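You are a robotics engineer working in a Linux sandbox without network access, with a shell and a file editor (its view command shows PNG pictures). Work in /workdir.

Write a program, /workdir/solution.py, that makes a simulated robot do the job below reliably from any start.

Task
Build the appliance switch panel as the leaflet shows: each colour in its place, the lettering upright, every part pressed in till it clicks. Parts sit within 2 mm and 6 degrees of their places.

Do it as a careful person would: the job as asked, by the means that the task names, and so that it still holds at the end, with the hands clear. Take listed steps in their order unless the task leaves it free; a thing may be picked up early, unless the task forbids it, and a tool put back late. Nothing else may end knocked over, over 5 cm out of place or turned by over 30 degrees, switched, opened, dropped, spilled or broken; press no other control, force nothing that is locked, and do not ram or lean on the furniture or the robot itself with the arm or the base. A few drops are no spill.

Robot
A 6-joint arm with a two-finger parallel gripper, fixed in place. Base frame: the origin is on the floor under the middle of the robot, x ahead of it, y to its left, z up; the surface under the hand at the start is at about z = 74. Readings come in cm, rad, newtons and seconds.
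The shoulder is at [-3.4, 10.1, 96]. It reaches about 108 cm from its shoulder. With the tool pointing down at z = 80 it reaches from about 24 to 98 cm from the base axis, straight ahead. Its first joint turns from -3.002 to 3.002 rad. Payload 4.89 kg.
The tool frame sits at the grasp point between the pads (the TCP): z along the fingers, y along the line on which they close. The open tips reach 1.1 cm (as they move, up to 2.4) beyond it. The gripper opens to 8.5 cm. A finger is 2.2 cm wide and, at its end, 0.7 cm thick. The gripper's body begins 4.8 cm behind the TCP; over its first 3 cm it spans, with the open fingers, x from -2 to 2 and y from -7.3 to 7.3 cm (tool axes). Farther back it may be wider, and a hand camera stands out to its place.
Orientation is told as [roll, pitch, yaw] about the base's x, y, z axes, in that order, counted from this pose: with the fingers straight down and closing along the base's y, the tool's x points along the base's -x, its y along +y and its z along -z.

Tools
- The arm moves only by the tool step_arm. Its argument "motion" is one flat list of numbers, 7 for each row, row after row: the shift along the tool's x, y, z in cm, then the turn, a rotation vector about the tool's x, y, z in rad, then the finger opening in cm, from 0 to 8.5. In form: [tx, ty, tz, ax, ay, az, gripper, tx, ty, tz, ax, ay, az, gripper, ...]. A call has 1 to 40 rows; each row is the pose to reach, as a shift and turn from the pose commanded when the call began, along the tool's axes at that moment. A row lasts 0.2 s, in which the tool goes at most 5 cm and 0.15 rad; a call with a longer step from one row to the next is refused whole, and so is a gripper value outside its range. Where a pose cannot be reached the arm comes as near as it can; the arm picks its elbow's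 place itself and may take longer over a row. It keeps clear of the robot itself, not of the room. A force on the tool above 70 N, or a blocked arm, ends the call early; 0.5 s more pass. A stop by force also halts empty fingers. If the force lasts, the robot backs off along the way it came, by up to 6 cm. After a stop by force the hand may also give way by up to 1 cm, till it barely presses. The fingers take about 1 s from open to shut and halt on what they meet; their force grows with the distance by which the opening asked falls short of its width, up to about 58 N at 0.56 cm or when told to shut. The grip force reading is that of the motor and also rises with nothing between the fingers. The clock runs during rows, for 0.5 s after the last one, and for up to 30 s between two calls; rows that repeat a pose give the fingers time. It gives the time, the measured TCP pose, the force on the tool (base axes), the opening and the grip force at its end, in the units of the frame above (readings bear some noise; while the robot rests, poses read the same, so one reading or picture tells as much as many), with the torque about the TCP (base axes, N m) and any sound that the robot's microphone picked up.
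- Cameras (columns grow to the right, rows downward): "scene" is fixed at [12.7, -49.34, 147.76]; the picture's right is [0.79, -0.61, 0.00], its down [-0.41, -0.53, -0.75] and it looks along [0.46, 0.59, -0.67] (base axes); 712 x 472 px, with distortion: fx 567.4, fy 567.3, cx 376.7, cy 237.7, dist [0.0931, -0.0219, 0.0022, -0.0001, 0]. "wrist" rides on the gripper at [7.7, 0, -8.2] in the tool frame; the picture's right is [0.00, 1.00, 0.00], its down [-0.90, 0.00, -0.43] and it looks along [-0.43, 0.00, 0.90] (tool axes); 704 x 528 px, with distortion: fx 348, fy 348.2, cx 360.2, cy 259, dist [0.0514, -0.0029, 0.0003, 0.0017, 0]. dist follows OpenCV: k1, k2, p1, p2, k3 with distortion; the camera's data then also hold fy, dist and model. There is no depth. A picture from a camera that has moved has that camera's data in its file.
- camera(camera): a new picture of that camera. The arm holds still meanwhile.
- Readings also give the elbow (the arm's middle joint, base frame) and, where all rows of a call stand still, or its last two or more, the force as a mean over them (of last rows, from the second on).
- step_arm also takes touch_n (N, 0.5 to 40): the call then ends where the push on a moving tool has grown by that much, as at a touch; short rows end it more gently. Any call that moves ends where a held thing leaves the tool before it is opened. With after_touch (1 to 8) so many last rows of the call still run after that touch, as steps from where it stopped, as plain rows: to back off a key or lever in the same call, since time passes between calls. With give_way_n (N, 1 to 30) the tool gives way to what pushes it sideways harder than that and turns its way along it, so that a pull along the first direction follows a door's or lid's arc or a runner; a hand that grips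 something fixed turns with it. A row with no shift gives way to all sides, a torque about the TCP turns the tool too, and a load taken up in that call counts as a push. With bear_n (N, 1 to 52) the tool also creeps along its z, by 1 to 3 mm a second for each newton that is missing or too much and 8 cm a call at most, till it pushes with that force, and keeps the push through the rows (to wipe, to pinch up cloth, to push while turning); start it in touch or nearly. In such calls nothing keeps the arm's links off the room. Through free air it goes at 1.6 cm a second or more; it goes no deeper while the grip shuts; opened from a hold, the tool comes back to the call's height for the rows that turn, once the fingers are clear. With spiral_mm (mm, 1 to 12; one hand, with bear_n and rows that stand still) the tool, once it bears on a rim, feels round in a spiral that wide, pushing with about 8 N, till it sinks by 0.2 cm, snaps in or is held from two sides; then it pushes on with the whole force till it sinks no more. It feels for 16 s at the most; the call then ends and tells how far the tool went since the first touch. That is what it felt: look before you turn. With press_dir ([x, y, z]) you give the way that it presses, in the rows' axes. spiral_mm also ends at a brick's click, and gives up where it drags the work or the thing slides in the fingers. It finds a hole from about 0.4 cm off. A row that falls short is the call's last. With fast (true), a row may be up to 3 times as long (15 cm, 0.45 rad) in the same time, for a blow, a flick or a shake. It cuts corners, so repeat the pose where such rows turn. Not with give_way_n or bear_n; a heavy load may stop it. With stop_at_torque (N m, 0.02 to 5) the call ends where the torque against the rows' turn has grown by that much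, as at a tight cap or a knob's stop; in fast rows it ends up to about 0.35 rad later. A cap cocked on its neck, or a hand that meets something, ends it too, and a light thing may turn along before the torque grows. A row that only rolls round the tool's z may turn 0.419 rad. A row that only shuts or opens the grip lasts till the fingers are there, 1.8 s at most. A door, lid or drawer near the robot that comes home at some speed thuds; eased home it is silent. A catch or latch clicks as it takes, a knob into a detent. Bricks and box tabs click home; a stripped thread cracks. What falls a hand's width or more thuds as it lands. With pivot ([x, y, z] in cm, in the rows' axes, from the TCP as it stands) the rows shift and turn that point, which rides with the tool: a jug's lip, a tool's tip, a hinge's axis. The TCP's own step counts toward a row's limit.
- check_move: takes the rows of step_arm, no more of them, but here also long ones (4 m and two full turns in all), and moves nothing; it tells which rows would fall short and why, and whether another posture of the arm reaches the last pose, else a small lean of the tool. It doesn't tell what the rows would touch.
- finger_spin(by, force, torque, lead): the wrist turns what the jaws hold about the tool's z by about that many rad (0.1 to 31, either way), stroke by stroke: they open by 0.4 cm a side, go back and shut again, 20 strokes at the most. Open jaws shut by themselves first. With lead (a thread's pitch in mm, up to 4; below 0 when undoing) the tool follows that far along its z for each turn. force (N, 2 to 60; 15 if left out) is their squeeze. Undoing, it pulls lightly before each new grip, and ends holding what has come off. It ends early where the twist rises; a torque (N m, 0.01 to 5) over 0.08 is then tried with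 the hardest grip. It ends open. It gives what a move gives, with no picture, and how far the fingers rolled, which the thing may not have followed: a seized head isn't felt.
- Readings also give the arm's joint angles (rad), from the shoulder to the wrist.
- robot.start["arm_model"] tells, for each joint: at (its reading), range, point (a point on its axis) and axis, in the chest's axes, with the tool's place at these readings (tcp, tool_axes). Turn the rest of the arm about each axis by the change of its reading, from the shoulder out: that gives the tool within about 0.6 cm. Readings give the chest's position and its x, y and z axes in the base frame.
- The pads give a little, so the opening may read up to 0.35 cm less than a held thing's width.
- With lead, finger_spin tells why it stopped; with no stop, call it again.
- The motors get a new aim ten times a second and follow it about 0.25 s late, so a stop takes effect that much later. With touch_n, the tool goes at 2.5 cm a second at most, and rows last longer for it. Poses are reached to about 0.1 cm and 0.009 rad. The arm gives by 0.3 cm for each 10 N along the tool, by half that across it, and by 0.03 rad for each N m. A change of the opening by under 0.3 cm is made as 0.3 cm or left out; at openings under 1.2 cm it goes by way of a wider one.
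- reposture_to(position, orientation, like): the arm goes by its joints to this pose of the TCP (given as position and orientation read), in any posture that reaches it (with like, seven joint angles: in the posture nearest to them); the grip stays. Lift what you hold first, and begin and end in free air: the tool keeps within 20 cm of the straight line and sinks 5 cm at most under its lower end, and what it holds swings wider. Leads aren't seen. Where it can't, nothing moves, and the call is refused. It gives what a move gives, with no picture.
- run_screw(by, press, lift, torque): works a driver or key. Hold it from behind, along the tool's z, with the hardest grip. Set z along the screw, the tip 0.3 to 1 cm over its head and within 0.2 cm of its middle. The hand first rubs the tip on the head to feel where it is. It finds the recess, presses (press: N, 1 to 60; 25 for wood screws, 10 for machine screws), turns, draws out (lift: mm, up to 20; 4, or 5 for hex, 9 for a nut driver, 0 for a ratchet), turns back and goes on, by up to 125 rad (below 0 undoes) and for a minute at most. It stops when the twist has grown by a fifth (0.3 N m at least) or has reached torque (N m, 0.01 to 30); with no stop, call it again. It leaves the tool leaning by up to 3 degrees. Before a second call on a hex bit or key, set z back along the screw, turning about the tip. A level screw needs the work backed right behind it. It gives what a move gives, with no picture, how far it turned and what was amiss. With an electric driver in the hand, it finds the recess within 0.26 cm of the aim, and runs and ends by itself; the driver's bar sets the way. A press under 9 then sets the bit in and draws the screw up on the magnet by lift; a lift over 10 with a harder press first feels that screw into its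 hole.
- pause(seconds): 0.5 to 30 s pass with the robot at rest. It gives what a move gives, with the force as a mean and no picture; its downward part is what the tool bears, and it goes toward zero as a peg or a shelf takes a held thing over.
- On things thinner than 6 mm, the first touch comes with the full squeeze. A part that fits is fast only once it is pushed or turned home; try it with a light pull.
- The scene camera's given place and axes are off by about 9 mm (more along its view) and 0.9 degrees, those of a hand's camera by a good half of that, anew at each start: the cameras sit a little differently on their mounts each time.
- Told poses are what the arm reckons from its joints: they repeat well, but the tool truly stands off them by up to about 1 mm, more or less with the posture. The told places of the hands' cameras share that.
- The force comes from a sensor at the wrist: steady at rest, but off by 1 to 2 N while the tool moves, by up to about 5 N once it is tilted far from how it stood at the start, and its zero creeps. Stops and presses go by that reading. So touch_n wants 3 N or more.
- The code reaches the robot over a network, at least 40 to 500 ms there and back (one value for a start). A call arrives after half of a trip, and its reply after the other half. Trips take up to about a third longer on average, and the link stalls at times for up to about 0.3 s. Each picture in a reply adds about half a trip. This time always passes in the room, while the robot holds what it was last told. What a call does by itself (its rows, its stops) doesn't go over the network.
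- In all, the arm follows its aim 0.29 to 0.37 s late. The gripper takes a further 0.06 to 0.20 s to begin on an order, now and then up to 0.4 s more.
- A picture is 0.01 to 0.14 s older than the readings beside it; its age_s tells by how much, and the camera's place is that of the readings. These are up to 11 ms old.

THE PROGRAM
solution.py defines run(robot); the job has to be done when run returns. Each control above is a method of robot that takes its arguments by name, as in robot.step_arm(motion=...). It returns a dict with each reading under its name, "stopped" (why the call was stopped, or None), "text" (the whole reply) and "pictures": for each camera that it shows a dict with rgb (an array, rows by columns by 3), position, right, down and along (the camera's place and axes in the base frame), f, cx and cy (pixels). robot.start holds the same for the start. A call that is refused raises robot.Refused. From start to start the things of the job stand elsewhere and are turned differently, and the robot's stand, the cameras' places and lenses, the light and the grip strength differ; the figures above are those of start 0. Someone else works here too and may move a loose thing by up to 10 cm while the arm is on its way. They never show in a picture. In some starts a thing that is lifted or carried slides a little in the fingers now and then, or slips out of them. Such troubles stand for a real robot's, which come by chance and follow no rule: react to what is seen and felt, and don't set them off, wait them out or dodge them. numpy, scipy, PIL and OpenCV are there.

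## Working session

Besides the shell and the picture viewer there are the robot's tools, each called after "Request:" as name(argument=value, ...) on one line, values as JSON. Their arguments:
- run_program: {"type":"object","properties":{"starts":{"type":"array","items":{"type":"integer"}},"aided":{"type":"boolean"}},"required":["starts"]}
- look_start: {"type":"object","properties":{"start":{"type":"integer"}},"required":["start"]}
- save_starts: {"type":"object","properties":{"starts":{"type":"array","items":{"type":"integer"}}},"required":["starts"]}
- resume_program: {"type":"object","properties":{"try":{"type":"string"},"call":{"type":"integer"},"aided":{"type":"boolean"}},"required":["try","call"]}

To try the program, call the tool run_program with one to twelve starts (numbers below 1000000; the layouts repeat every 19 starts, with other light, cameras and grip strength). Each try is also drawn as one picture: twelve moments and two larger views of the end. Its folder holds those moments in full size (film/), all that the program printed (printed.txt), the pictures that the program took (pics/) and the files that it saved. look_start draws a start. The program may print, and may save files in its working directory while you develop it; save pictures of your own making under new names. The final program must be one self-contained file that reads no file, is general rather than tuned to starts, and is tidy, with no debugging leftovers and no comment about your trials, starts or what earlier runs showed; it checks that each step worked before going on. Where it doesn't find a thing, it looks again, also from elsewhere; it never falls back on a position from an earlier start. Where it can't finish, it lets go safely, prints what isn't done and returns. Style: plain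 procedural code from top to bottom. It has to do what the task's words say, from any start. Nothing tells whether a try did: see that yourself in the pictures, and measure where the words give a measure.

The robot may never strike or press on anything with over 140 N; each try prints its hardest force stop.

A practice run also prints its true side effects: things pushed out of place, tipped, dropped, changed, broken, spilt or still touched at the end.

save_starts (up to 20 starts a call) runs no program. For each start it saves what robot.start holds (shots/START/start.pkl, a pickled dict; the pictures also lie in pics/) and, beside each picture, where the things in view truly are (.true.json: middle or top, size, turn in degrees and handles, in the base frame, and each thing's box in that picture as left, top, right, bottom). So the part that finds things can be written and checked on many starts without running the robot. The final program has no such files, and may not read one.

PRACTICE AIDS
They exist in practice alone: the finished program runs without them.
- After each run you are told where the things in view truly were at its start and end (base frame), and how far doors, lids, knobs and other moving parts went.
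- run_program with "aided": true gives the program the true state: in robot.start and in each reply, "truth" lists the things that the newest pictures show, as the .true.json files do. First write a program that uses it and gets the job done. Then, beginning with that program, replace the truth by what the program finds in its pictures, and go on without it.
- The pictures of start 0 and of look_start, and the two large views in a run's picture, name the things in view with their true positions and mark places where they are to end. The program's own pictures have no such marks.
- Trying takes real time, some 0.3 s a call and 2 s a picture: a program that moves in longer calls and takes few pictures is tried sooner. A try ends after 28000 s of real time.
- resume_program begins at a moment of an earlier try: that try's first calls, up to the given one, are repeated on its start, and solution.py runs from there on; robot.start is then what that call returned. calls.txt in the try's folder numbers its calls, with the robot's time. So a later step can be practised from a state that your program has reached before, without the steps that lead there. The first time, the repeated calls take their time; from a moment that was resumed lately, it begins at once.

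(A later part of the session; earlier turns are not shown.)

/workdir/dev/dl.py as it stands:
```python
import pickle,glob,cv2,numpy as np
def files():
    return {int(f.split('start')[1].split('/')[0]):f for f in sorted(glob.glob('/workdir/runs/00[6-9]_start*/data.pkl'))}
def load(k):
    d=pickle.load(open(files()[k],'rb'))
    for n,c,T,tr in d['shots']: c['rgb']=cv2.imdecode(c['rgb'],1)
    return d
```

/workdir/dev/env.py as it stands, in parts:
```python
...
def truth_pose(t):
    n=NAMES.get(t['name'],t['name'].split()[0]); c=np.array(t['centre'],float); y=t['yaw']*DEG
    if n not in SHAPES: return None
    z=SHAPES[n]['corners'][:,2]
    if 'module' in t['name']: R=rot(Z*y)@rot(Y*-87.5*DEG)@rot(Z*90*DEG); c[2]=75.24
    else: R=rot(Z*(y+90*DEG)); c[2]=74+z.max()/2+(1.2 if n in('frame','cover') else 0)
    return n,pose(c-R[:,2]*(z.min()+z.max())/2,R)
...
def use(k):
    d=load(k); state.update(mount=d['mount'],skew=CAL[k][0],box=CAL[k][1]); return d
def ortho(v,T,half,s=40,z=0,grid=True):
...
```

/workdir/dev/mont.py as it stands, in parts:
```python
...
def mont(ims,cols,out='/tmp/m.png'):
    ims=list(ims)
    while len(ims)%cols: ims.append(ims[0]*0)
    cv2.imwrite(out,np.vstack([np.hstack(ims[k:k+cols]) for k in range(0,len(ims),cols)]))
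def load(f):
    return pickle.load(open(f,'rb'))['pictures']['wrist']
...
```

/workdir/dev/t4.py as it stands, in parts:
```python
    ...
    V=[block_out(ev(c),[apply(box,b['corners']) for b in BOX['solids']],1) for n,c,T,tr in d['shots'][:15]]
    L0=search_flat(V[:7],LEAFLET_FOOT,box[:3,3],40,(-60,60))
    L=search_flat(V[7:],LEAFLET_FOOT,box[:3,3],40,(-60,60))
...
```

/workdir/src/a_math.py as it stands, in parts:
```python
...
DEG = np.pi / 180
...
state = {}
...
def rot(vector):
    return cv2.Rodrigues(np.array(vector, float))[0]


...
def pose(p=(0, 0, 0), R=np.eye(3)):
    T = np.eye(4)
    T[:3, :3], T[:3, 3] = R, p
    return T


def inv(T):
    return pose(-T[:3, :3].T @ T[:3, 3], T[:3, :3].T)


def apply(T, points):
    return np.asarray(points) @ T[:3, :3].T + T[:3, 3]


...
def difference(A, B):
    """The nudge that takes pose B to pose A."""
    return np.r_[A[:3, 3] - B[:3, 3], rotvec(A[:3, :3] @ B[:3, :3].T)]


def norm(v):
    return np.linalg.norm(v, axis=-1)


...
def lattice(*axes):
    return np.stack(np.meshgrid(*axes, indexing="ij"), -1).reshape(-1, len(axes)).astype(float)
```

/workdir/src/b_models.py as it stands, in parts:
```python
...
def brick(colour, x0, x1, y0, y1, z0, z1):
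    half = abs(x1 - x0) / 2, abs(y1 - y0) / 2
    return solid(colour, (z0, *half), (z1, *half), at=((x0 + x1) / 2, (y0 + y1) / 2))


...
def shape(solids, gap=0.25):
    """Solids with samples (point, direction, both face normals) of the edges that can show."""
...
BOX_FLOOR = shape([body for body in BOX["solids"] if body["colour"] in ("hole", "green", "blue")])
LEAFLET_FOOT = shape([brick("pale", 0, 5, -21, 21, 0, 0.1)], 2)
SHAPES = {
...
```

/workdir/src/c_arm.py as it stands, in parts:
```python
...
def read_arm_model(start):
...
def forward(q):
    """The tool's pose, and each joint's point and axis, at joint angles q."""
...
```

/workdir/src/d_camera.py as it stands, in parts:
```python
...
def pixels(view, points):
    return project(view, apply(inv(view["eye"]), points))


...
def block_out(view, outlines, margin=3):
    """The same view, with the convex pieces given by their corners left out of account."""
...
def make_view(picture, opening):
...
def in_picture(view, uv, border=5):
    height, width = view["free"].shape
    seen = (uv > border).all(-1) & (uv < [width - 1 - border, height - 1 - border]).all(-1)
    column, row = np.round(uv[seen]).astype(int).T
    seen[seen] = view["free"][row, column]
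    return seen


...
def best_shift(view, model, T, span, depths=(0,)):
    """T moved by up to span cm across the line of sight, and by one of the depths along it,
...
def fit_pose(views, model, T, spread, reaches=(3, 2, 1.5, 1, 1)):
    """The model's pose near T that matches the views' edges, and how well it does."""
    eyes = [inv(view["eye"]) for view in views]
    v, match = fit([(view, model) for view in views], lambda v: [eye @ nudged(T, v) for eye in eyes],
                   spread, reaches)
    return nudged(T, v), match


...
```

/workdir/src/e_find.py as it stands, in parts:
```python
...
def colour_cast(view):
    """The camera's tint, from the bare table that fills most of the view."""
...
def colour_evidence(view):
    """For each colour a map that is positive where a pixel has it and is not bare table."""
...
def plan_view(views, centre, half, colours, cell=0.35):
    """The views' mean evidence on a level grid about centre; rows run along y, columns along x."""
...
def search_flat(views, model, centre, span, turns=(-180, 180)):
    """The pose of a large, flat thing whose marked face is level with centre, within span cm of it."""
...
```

```bash
cd /workdir; cat dev/mont.py; cat > /tmp/m.py <<'E'
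import pickle,cv2,numpy as np,sys
sys.path.insert(0,'dev')
from mont import mont
ims=[]
for n in ['grommet','block','frame','dim_held','dim_up','dim','cover','knob','carrier']:
    c=pickle.load(open(f'runs/005_start0/{n}.pkl','rb'))
    if isinstance(c,tuple): c=c[0]
    if 'pictures' in c: c=c['pictures']['wrist']
    im=np.ascontiguousarray(c['rgb'][...,::-1])[60:480,110:610].copy(); cv2.putText(im,n,(5,20),0,.7,(0,255,255),2); ims.append(im)
mont(ims,3)
E
python /tmp/m.py
```

```text
import sys,pickle,cv2,numpy as np
def mont(ims,cols,out='/tmp/m.png'):
    ims=list(ims)
    while len(ims)%cols: ims.append(ims[0]*0)
    cv2.imwrite(out,np.vstack([np.hstack(ims[k:k+cols]) for k in range(0,len(ims),cols)]))
def load(f):
    return pickle.load(open(f,'rb'))['pictures']['wrist']
def crop(f,cx,cy,w,h,s,gamma=1):
    im=load(f)['rgb'][...,::-1][cy-h//2:cy+h//2,cx-w//2:cx+w//2]
    im=(255*(im/255.)**gamma).astype('u1')
    return cv2.resize(im[::-1,::-1],None,fx=s,fy=s,interpolation=cv2.INTER_CUBIC)
```

View /tmp/m.png

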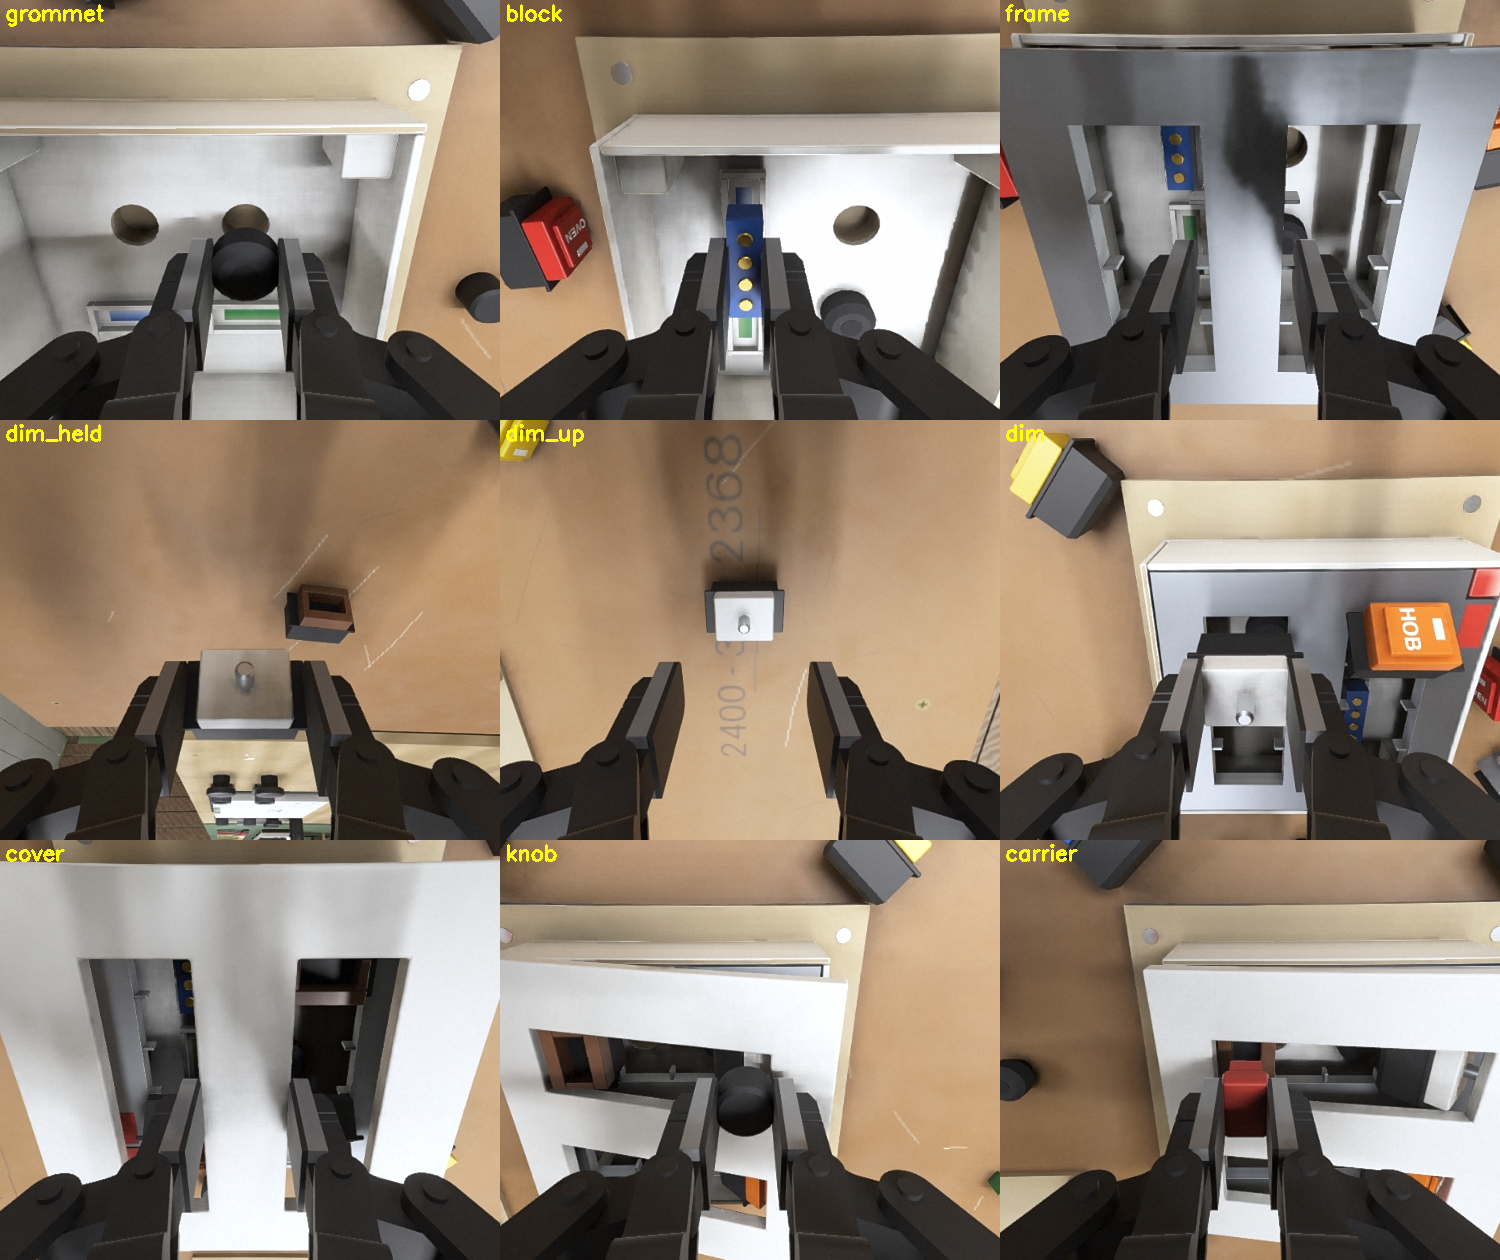

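```bash
cd /workdir; cat > /tmp/l.py <<'E'
exec(open('/workdir/dev/env.py').read())
def ev(c):
    v=make_view(c,8.5); v['evidence']=colour_evidence(v); return v
ims=[]
for k in (2,10,13):
    d=use(k); state['cast']=colour_cast(make_view(d['shots'][0][1],8.5))
    ims.append(cv2.resize(d['shots'][0][1]['rgb'][...,::-1],(400,300)))
    for V in ([ev(d['shots'][0][1])],[ev(c) for n,c,T,tr in d['shots'][7:15]]):
        g,m=plan_view(V,state['box'][:3,3],52.5,['pale','table'])
        im=np.dstack([m['pale']*0,m['pale'],m['table']]); im=np.clip(im*60+40,0,255).astype('u1').transpose(1,0,2)[::-1,::-1]
        ims[-1]=np.hstack([ims[-1],im[:300,:300]])
mont(ims,1)
E
python /tmp/l.py
```

```text
(no output)
```

View /tmp/m.png

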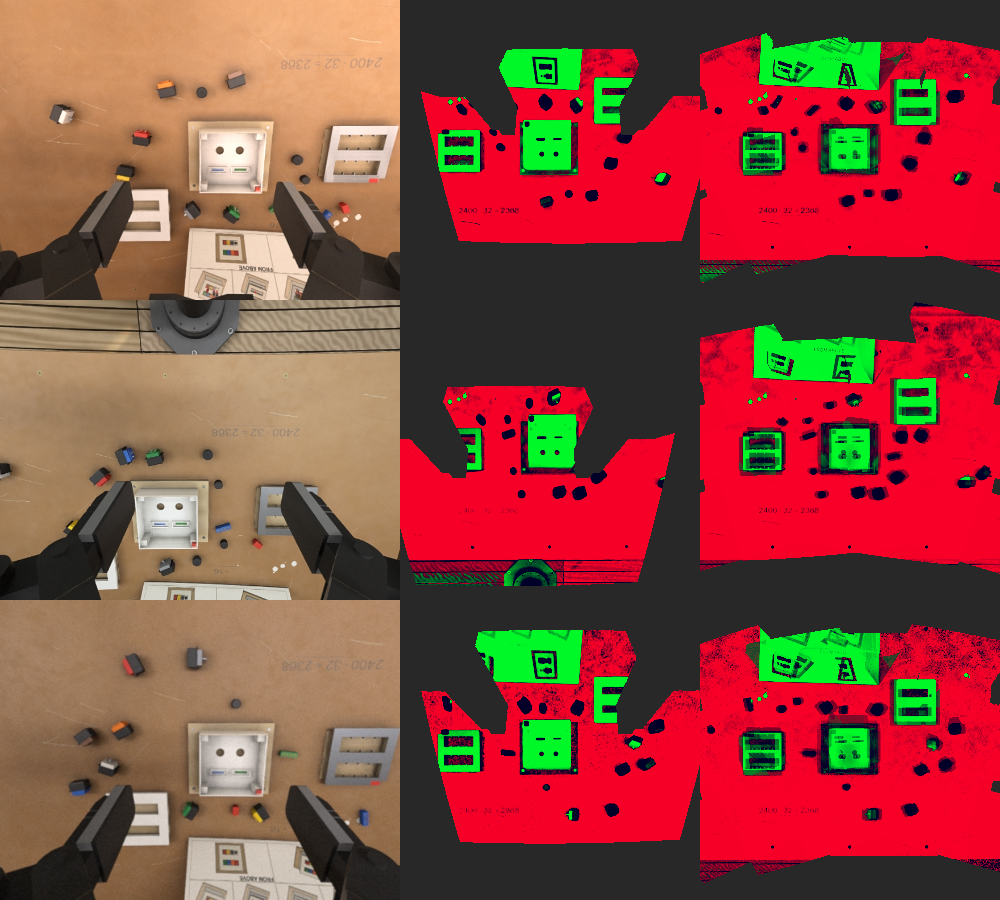

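```bash
cd /workdir; python - <<'E'
s=open('src/b_models.py').read()
s=s.replace('LEAFLET_FOOT = shape([brick("pale", 0, 5, -21, 21, 0, 0.1)], 2)','''LEAFLET_FOOT = shape([brick("pale", 0, 3, -21, 21, 0, 0.1), brick("table", -3, 0, -24, 24, 0, 0.1),
                      brick("table", 0, 3, 21, 24, 0, 0.1), brick("table", 0, 3, -24, -21, 0, 0.1)], 2)''')
open('src/b_models.py','w').write(s)
s=open('src/e_find.py').read().replace('< 0.33','< 0.36')
open('src/e_find.py','w').write(s)
s=open('dev/t4.py').read().replace('(-60,60)','(-24,25)')
open('dev/t4.py','w').write(s)
E
python dev/t4.py | grep " L "
```

```text
1 [-1.02  0.56  0.06 -0.46] [-0.75  0.13  0.06  0.54] L [22.36  7.66  0.06 -0.46] [ 0.  -0.7  0.   0. ]  
2 [-0.32  0.31  0.03 -0.11] [-0.05  0.22  0.03  0.89] L [21.66 10.81  0.03 -3.11] [-0.35 -2.1   0.    3.  ] [-0.31  0.04  0.    0.  ] 
3 [ 0.36  0.36  0.06 -0.13] [ 0.28 -0.07  0.06 -0.13] L [21.31  7.66  0.06  3.87] [0.   1.05 0.   0.  ]  
4 [-0.18 -0.75  0.    1.23] [-0.27 -0.83  0.   -0.77] L [22.01 10.81  0.   -5.77] [-30.45   7.35   0.     3.  ]  
5 [-0.98 -0.15 -0.04  0.77] [-0.36 -0.58 -0.04  0.77] L [23.06  9.76 -0.04 -4.23] [-0.7  -1.75  0.    4.  ]  
6 [-0.04  0.45  0.03  0.78] [-0.12  0.72  0.03  0.78] L [22.71  8.36  0.03 -0.22] [ 0.  -1.4  0.   0. ]  
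7 [ 0.37 -0.31  0.02  0.94] [ 0.29 -0.04  0.02  0.94] L [22.71  7.66  0.02 -0.06] [ 0.35 -0.7   0.    0.  ]  
8 [-0.44 -0.21  0.06 -0.76] [-0.17  0.06  0.06  1.24] L [24.46 13.26  0.06 -2.76] [ 0.35 -1.05  0.    0.  ]  
9 [ 0.17  0.12 -0.02  0.76] [ 0.44  0.39 -0.02  0.76] L [24.11  8.71 -0.02 -0.24] [ 0.  -0.7  0.   0. ] [-0.14  0.12  0.   -1.  ] 
10 [ 0.04 -0.1   0.02  0.73] [-0.4   0.17  0.02  0.73] L [23.76 12.91  0.02 -3.27] [-0.35 -4.55  0.    3.  ] [-0.37  0.35  0.    0.  ] 
11 [ 0.8   0.29  0.06 -0.1 ] [ 0.72 -0.14  0.06  0.9 ] L [22.36 11.51  0.06 -1.1 ] [ 0.  -2.8  0.   1. ] [-0.12  0.18  0.    0.  ] 
12 [-0.14  0.97  0.09  0.91] [0.48 0.54 0.09 0.91] L [23.41 10.81  0.09 -0.09] [-14.   -47.25   0.     0.  ] [-0.38  0.22  0.   -1.  ] 
13 [ 0.28  0.31  0.02 -0.27] [-0.15  0.22  0.02  0.73] L [23.06 10.81  0.02 -2.27] [ 0.  -2.1  0.   2. ] [-0.31  0.1   0.    0.  ] 
14 [ 0.12 -0.11  0.07  1.09] [  0.73   0.15   0.07 -90.91] L [22.36 12.91  0.07  8.09] [-30.8    5.25   0.   -11.  ]  
15 [0.   0.38 0.02 0.97] [-0.08  0.3   0.02 -0.03] L [21.31 14.66  0.02 -3.03] [ 0.   -1.05  0.    3.  ]  
16 [ 0.44  0.7   0.02 -0.36] [-0.34  0.26  0.02 -0.36] L [22.01 13.61  0.02  2.64] [ 0.35 -3.15  0.    1.  ]  
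17 [0.76 0.3  0.02 0.46] [0.68 0.22 0.02 0.46] L [23.41 16.41  0.02 -2.54] [ 0.   -4.55  0.    2.  ] [-0.04  0.41  0.    0.  ] 
18 [ 0.39 -0.07  0.08  1.31] [ 0.3  -0.15  0.08  1.31] L [19.91  8.71  0.08  3.31] [0. 0. 0. 0.]  
19 [ 0.2  -0.71  0.03  0.9 ] [ 0.12 -0.44  0.03 -1.1 ] L [22.71 11.51  0.03  2.9 ] [ 0.35 -3.15  0.    1.  ] [-0.38  0.28  0.    0.  ] 
```

```bash
cd /workdir; cat > /tmp/l.py <<'E'
exec(open('/workdir/dev/env.py').read())
def ev(c):
    v=make_view(c,8.5); v['evidence']=colour_evidence(v); return v
ims=[]
for k in sorted(files()):
    d=use(k); state['cast']=colour_cast(make_view(d['shots'][0][1],8.5)); box=state['box']
    V=[ev(c) for n,c,T,tr in d['shots'][:15]]
    L=search_flat(V[7:],LEAFLET_FOOT,box[:3,3],40,(-24,25))
    P=L@pose(R=rot(Y*-55*DEG))@pose([6,-8.5,0])
    g=apply(P,lattice(np.linspace(-4,4,5),np.linspace(-4,4,5),[0]))
    def q(v):
        e=apply(inv(P),v['eye'][:3,3]); return in_picture(v,pixels(v,g)).mean()*100+e[2]/norm(e)**2*100
    v=max(V,key=q)
    ims.append(np.vstack([ortho(v,P,6,12,grid=False),ortho(V[1],box,(3,6),12,z=1.5,grid=False) if 0 else ortho(V[1],box@pose([3,0,0]),(1.5,6),12,z=1.5,grid=False)]))
mont(ims,7)
E
python /tmp/l.py
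```

```text
(no output)
```

View /tmp/m.png

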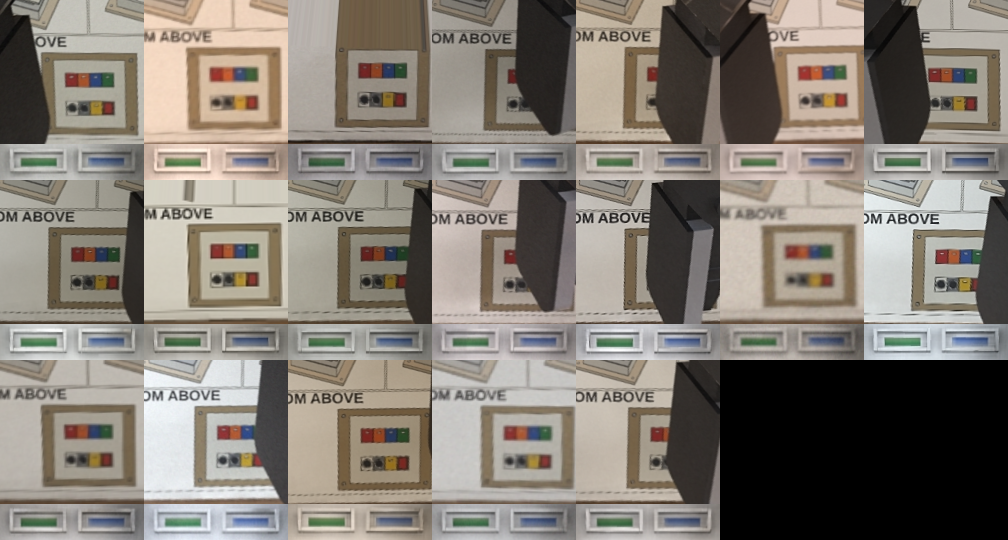

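```bash
cd /workdir; cat > /tmp/l.py <<'E'
exec(open('/workdir/dev/env.py').read())
d=use(3); read_arm_model(d['start']); print(d['start']['arm_model']); q=state['arm']['at']; T,P,A=forward(q); print(apply(inv(T),P)); print(A@T[:3,:3]); print(state['arm']['range'])
print([ (t['name'],t.get('size'),t.get('centre')) for t in d['start']['truth'] if truth_pose(t) is None]); print(d['start']['truth'][0])
def ev(c):
    v=make_view(c,8.5); v['evidence']=colour_evidence(v); return v
for k in sorted(files()):
    d=use(k); box=state['box']; state['skew']=np.zeros(6); state['cast']=colour_cast(make_view(d['shots'][0][1],8.5))
    v=ev(d['shots'][0][1]); out=[]
    for w in (v,block_out(v,[apply(box,b['corners']) for b in BOX['solids']],15)):
        B=search_flat([w],BOX,np.array([62,5,75.5]),35)
        T=best_shift(w,BOX,B,1.2,np.arange(-2,2.1,1)); T,m=fit_pose([w],BOX,T,[.5,.5,.5,.02,.02,.03])
        out+=[round(m,2),difference(T,box)[:3].round(1)]
    print(k,*out)
E
python /tmp/l.py; tail -40 runs/005_start0/printed.txt | cut -c1-200 | head -30
```

```text
{'at': [0.30857, -0.27925, 0.0, 2.00521, 1.72596, 1.56975, 0.3084], 'range': [[-2.96706, 2.96706], [-1.65806, 1.95477], [0.0, 0.0], [0.03491, 2.86234], [-1.15192, 4.76475], [-2.96706, 2.96706], [-3.05433, 3.05433]], 'point': [[6.0, 0.0, 0.0], [1.81, 13.15, 0.0], [1.81, 13.15, 0.0], [-5.37, -2.89, 40.85], [31.53, 8.87, 34.79], [27.67, 20.97, 34.79], [37.19, 24.02, 24.79]], 'axis': [[0.0, 0.0, 1.0], [-0.3038, 0.9527, 0.0], [0.0, 0.0, 0.0], [-0.3038, 0.9527, 0.0], [0.3038, -0.9527, 0.0], [-0.9527, -0.3038, 0.0002], [-0.0005, 0.0009, -1.0]], 'slides': [False, False, False, False, False, False, False], 'tcp': [37.19, 24.03, 10.59], 'tool_axes': [[-1.0, -0.0002, 0.0005], [-0.0002, 1.0, 0.0009], [-0.0005, 0.0009, -1.0]]}
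[[ 31.2   -24.071  10.562]
 [ 35.39  -10.921  10.588]
 [ 42.57  -26.879 -30.294]
 [  5.67  -15.132 -24.21 ]
 [  9.53   -3.032 -24.186]
 [  0.01   -0.002 -14.18 ]]
[[ 0.     0.002 -1.   ]
 [ 0.304  0.953  0.002]
 [ 0.304  0.953  0.002]
 [-0.304 -0.953 -0.002]
 [ 0.953 -0.304 -0.001]
 [ 0.    -0.001  1.   ]]
[[-2.967  2.967]
 [-1.658  1.955]
 [ 0.035  2.862]
 [-1.152  4.765]
 [-2.967  2.967]
 [-3.054  3.054]]
[]
{'name': 'cable grommet', 'centre': [61.3, 34.1, 75.0], 'size': [2.5, 2.5, 2.0], 'yaw': 126.0, 'tilt': 0, 'foot_top_z': [74.0, 76.0]}
1 0.86 [-1.2  0.2  0.1] 0.34 [ 17.7 -22.1  -1.2]
2 0.8 [-0.4  0.  -0.3] 0.32 [31.7  6.  -1.2]
3 0.84 [-0.1  0.1  0.9] 0.39 [ 19.2 -23.   -0.9]
4 0.81 [-0.2 -0.8 -0. ] 0.4 [30.1  5.1 -0.3]
5 0.8 [-0.7 -0.4 -0.8] 0.37 [30.9  8.  -0.9]
6 0.78 [-0.2  0.4  0.1] 0.32 [31.3 10.8 -0.3]
7 0.89 [ 0.2 -0.4  0.1] 0.34 [ 19.4 -25.5  -1. ]
8 0.85 [-0.5 -0.1 -0.2] 0.33 [32.  12.5  0.4]
9 0.84 [ 0.3  0.3 -0.4] 0.37 [32.6 10.  -0.4]
10 0.91 [-0.4 -0.   0.4] 0.24 [-1.9  3.4  1.3]
11 0.85 [ 0.6 -0.1  0.3] 0.27 [ 17.8 -25.   -1.7]
12 0.9 [ 0.2  0.6 -0.9] 0.34 [ 16.  -21.1   0.2]
13 0.72 [ 0.  -0.   0.7] 0.36 [32.   7.  -0.4]
14 0.91 [-0.1 -0.2 -0.3] 0.39 [31.8  9.5 -0.4]
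15 0.86 [-0.3  0.3  0.9] 0.27 [31.4 10.4 -0.4]
16 0.83 [-0.3  0.3  1.5] 0.35 [ 20.2 -25.1  -1.1]
17 0.81 [0.6 0.1 0.3] 0.3 [ 18.1 -24.8  -1.7]
18 0.89 [ 0.1 -0.1  0.2] 0.34 [29.6  4.7  0.3]
19 0.83 [ 0.1 -0.7 -0.5] 0.29 [31.4  6.7 -0.3]
gripper_force: 58.1
joint angles: [0.023, 0.36, 0.0, 1.958, 2.332, 1.555, 0.023]
elbow: [20.91, 1.0, 135.8]
joints allow a turn about the tool's z of: [2.967, -2.967]
chest position: [-0.13, -0.04, 96.0]
chest axes: [[1.0, 0.0, 0.0013], [0.0, 1.0, 0.0003], [-0.0013, -0.0003, 1.0]]
stops so far: 7, the hardest at 144 N
OFF time: 318.6
position: [58.88, 14.98, 88.44]
orientation: [-0.026, 0.019, -0.002]
wrist_force: [-0.4, 0.1, -0.8]
torque: [-0.02, -0.05, 0.0]
width: 2.81
gripper_force: 0.1
joint angles: [0.042, 0.304, 0.0, 1.916, 2.201, 1.597, 0.042]
elbow: [18.71, 1.2, 136.5]
joints allow a turn about the tool's z of: [2.967, -2.967]
chest position: [0.01, -0.0, 95.99]
chest axes: [[1.0, 0.0, 0.0], [0.0, 1.0, 0.0], [0.0, 0.0, 1.0]]
stops so far: 7, the hardest at 144 N
  err [-0.01 -0.11 -0.03] [0.0004 0.003  0.0012]
grip [41.57, 16.59, 77.52] [0.0, 0.003, -0.138] F [-0.7, -0.2, -0.2] w 1.6 57.5  {'mean force': [-0.54, 0.06, -0.26], 'stops so far': '7, the hardest at 144 N'} ['stops so far: 7, the hardest at 144 N
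lift [41.53, 16.57, 83.59] [0.0, 0.003, -0.138] F [-0.5, -0.3, -1.1] w 1.6 57.5  {'stops so far': '7, the hardest at 144 N'} ['stops so far: 7, the hardest at 144 N']
  err [ 0.01 -0.04 -0.  ] [-0.002 -0.     0.004]
  carrier 1.05 dz=1.11 [59.33, 7.28, 84.3] [-0.002, 0.0, 0.004] F [-0.5, 0.0, -0.7] w 1.6 57.7  {'stops so far': '7, the hardest at 144 N'} ['stops so far: 7, the hardest at 144 N']
  carrier 0.90 dz=0.93 [59.33, 7.28, 84.12] [-0.004, 0.0, 0.004] F [-0.2, -0.9, 0.3] w 1.6 57.9  {'stops so far': '7, the hardest at 144 N'} ['stops so far: 7, the hardest at 144 N']
  carrier 0.75 dz=0.88 [59.33, 7.28, 84.07] [-0.002, 0.0, 0.004] F [-0.3, -0.7, 1.2] w 1.6 57.7  {'stops so far': '7, the hardest at 144 N'} ['stops so far: 7, the hardest at 144 N']
  carrier 0.60 dz=0.81 [59.37, 7.28, 84.0] [-0.002, 0.0, 0.004] F [-0.9, -0.3, 3.5] w 1.6 57.5  {'stops so far': '7, the hardest at 144 N'} ['stops so far: 7, the hardest at 144 N']
  carrier 0.45 dz=0.74 [59.37, 7.3, 83.93] [-0.002, 0.0, 0.004] F [-1.7, 0.0, 5.4] w 1.6 58.2  {'stops so far': '7, the hardest at 144 N'} ['stops so far: 7, the hardest at 144 N']
  carrier 0.30 dz=0.67 [59.35, 7.29, 83.86] [-0.002, -0.002, 0.004] F [-2.7, 0.0, 7.8] w 1.6 57.2  {'stops so far': '7, the hardest at 144 N'} ['stops so far: 7, the hardest at 144 N']
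```

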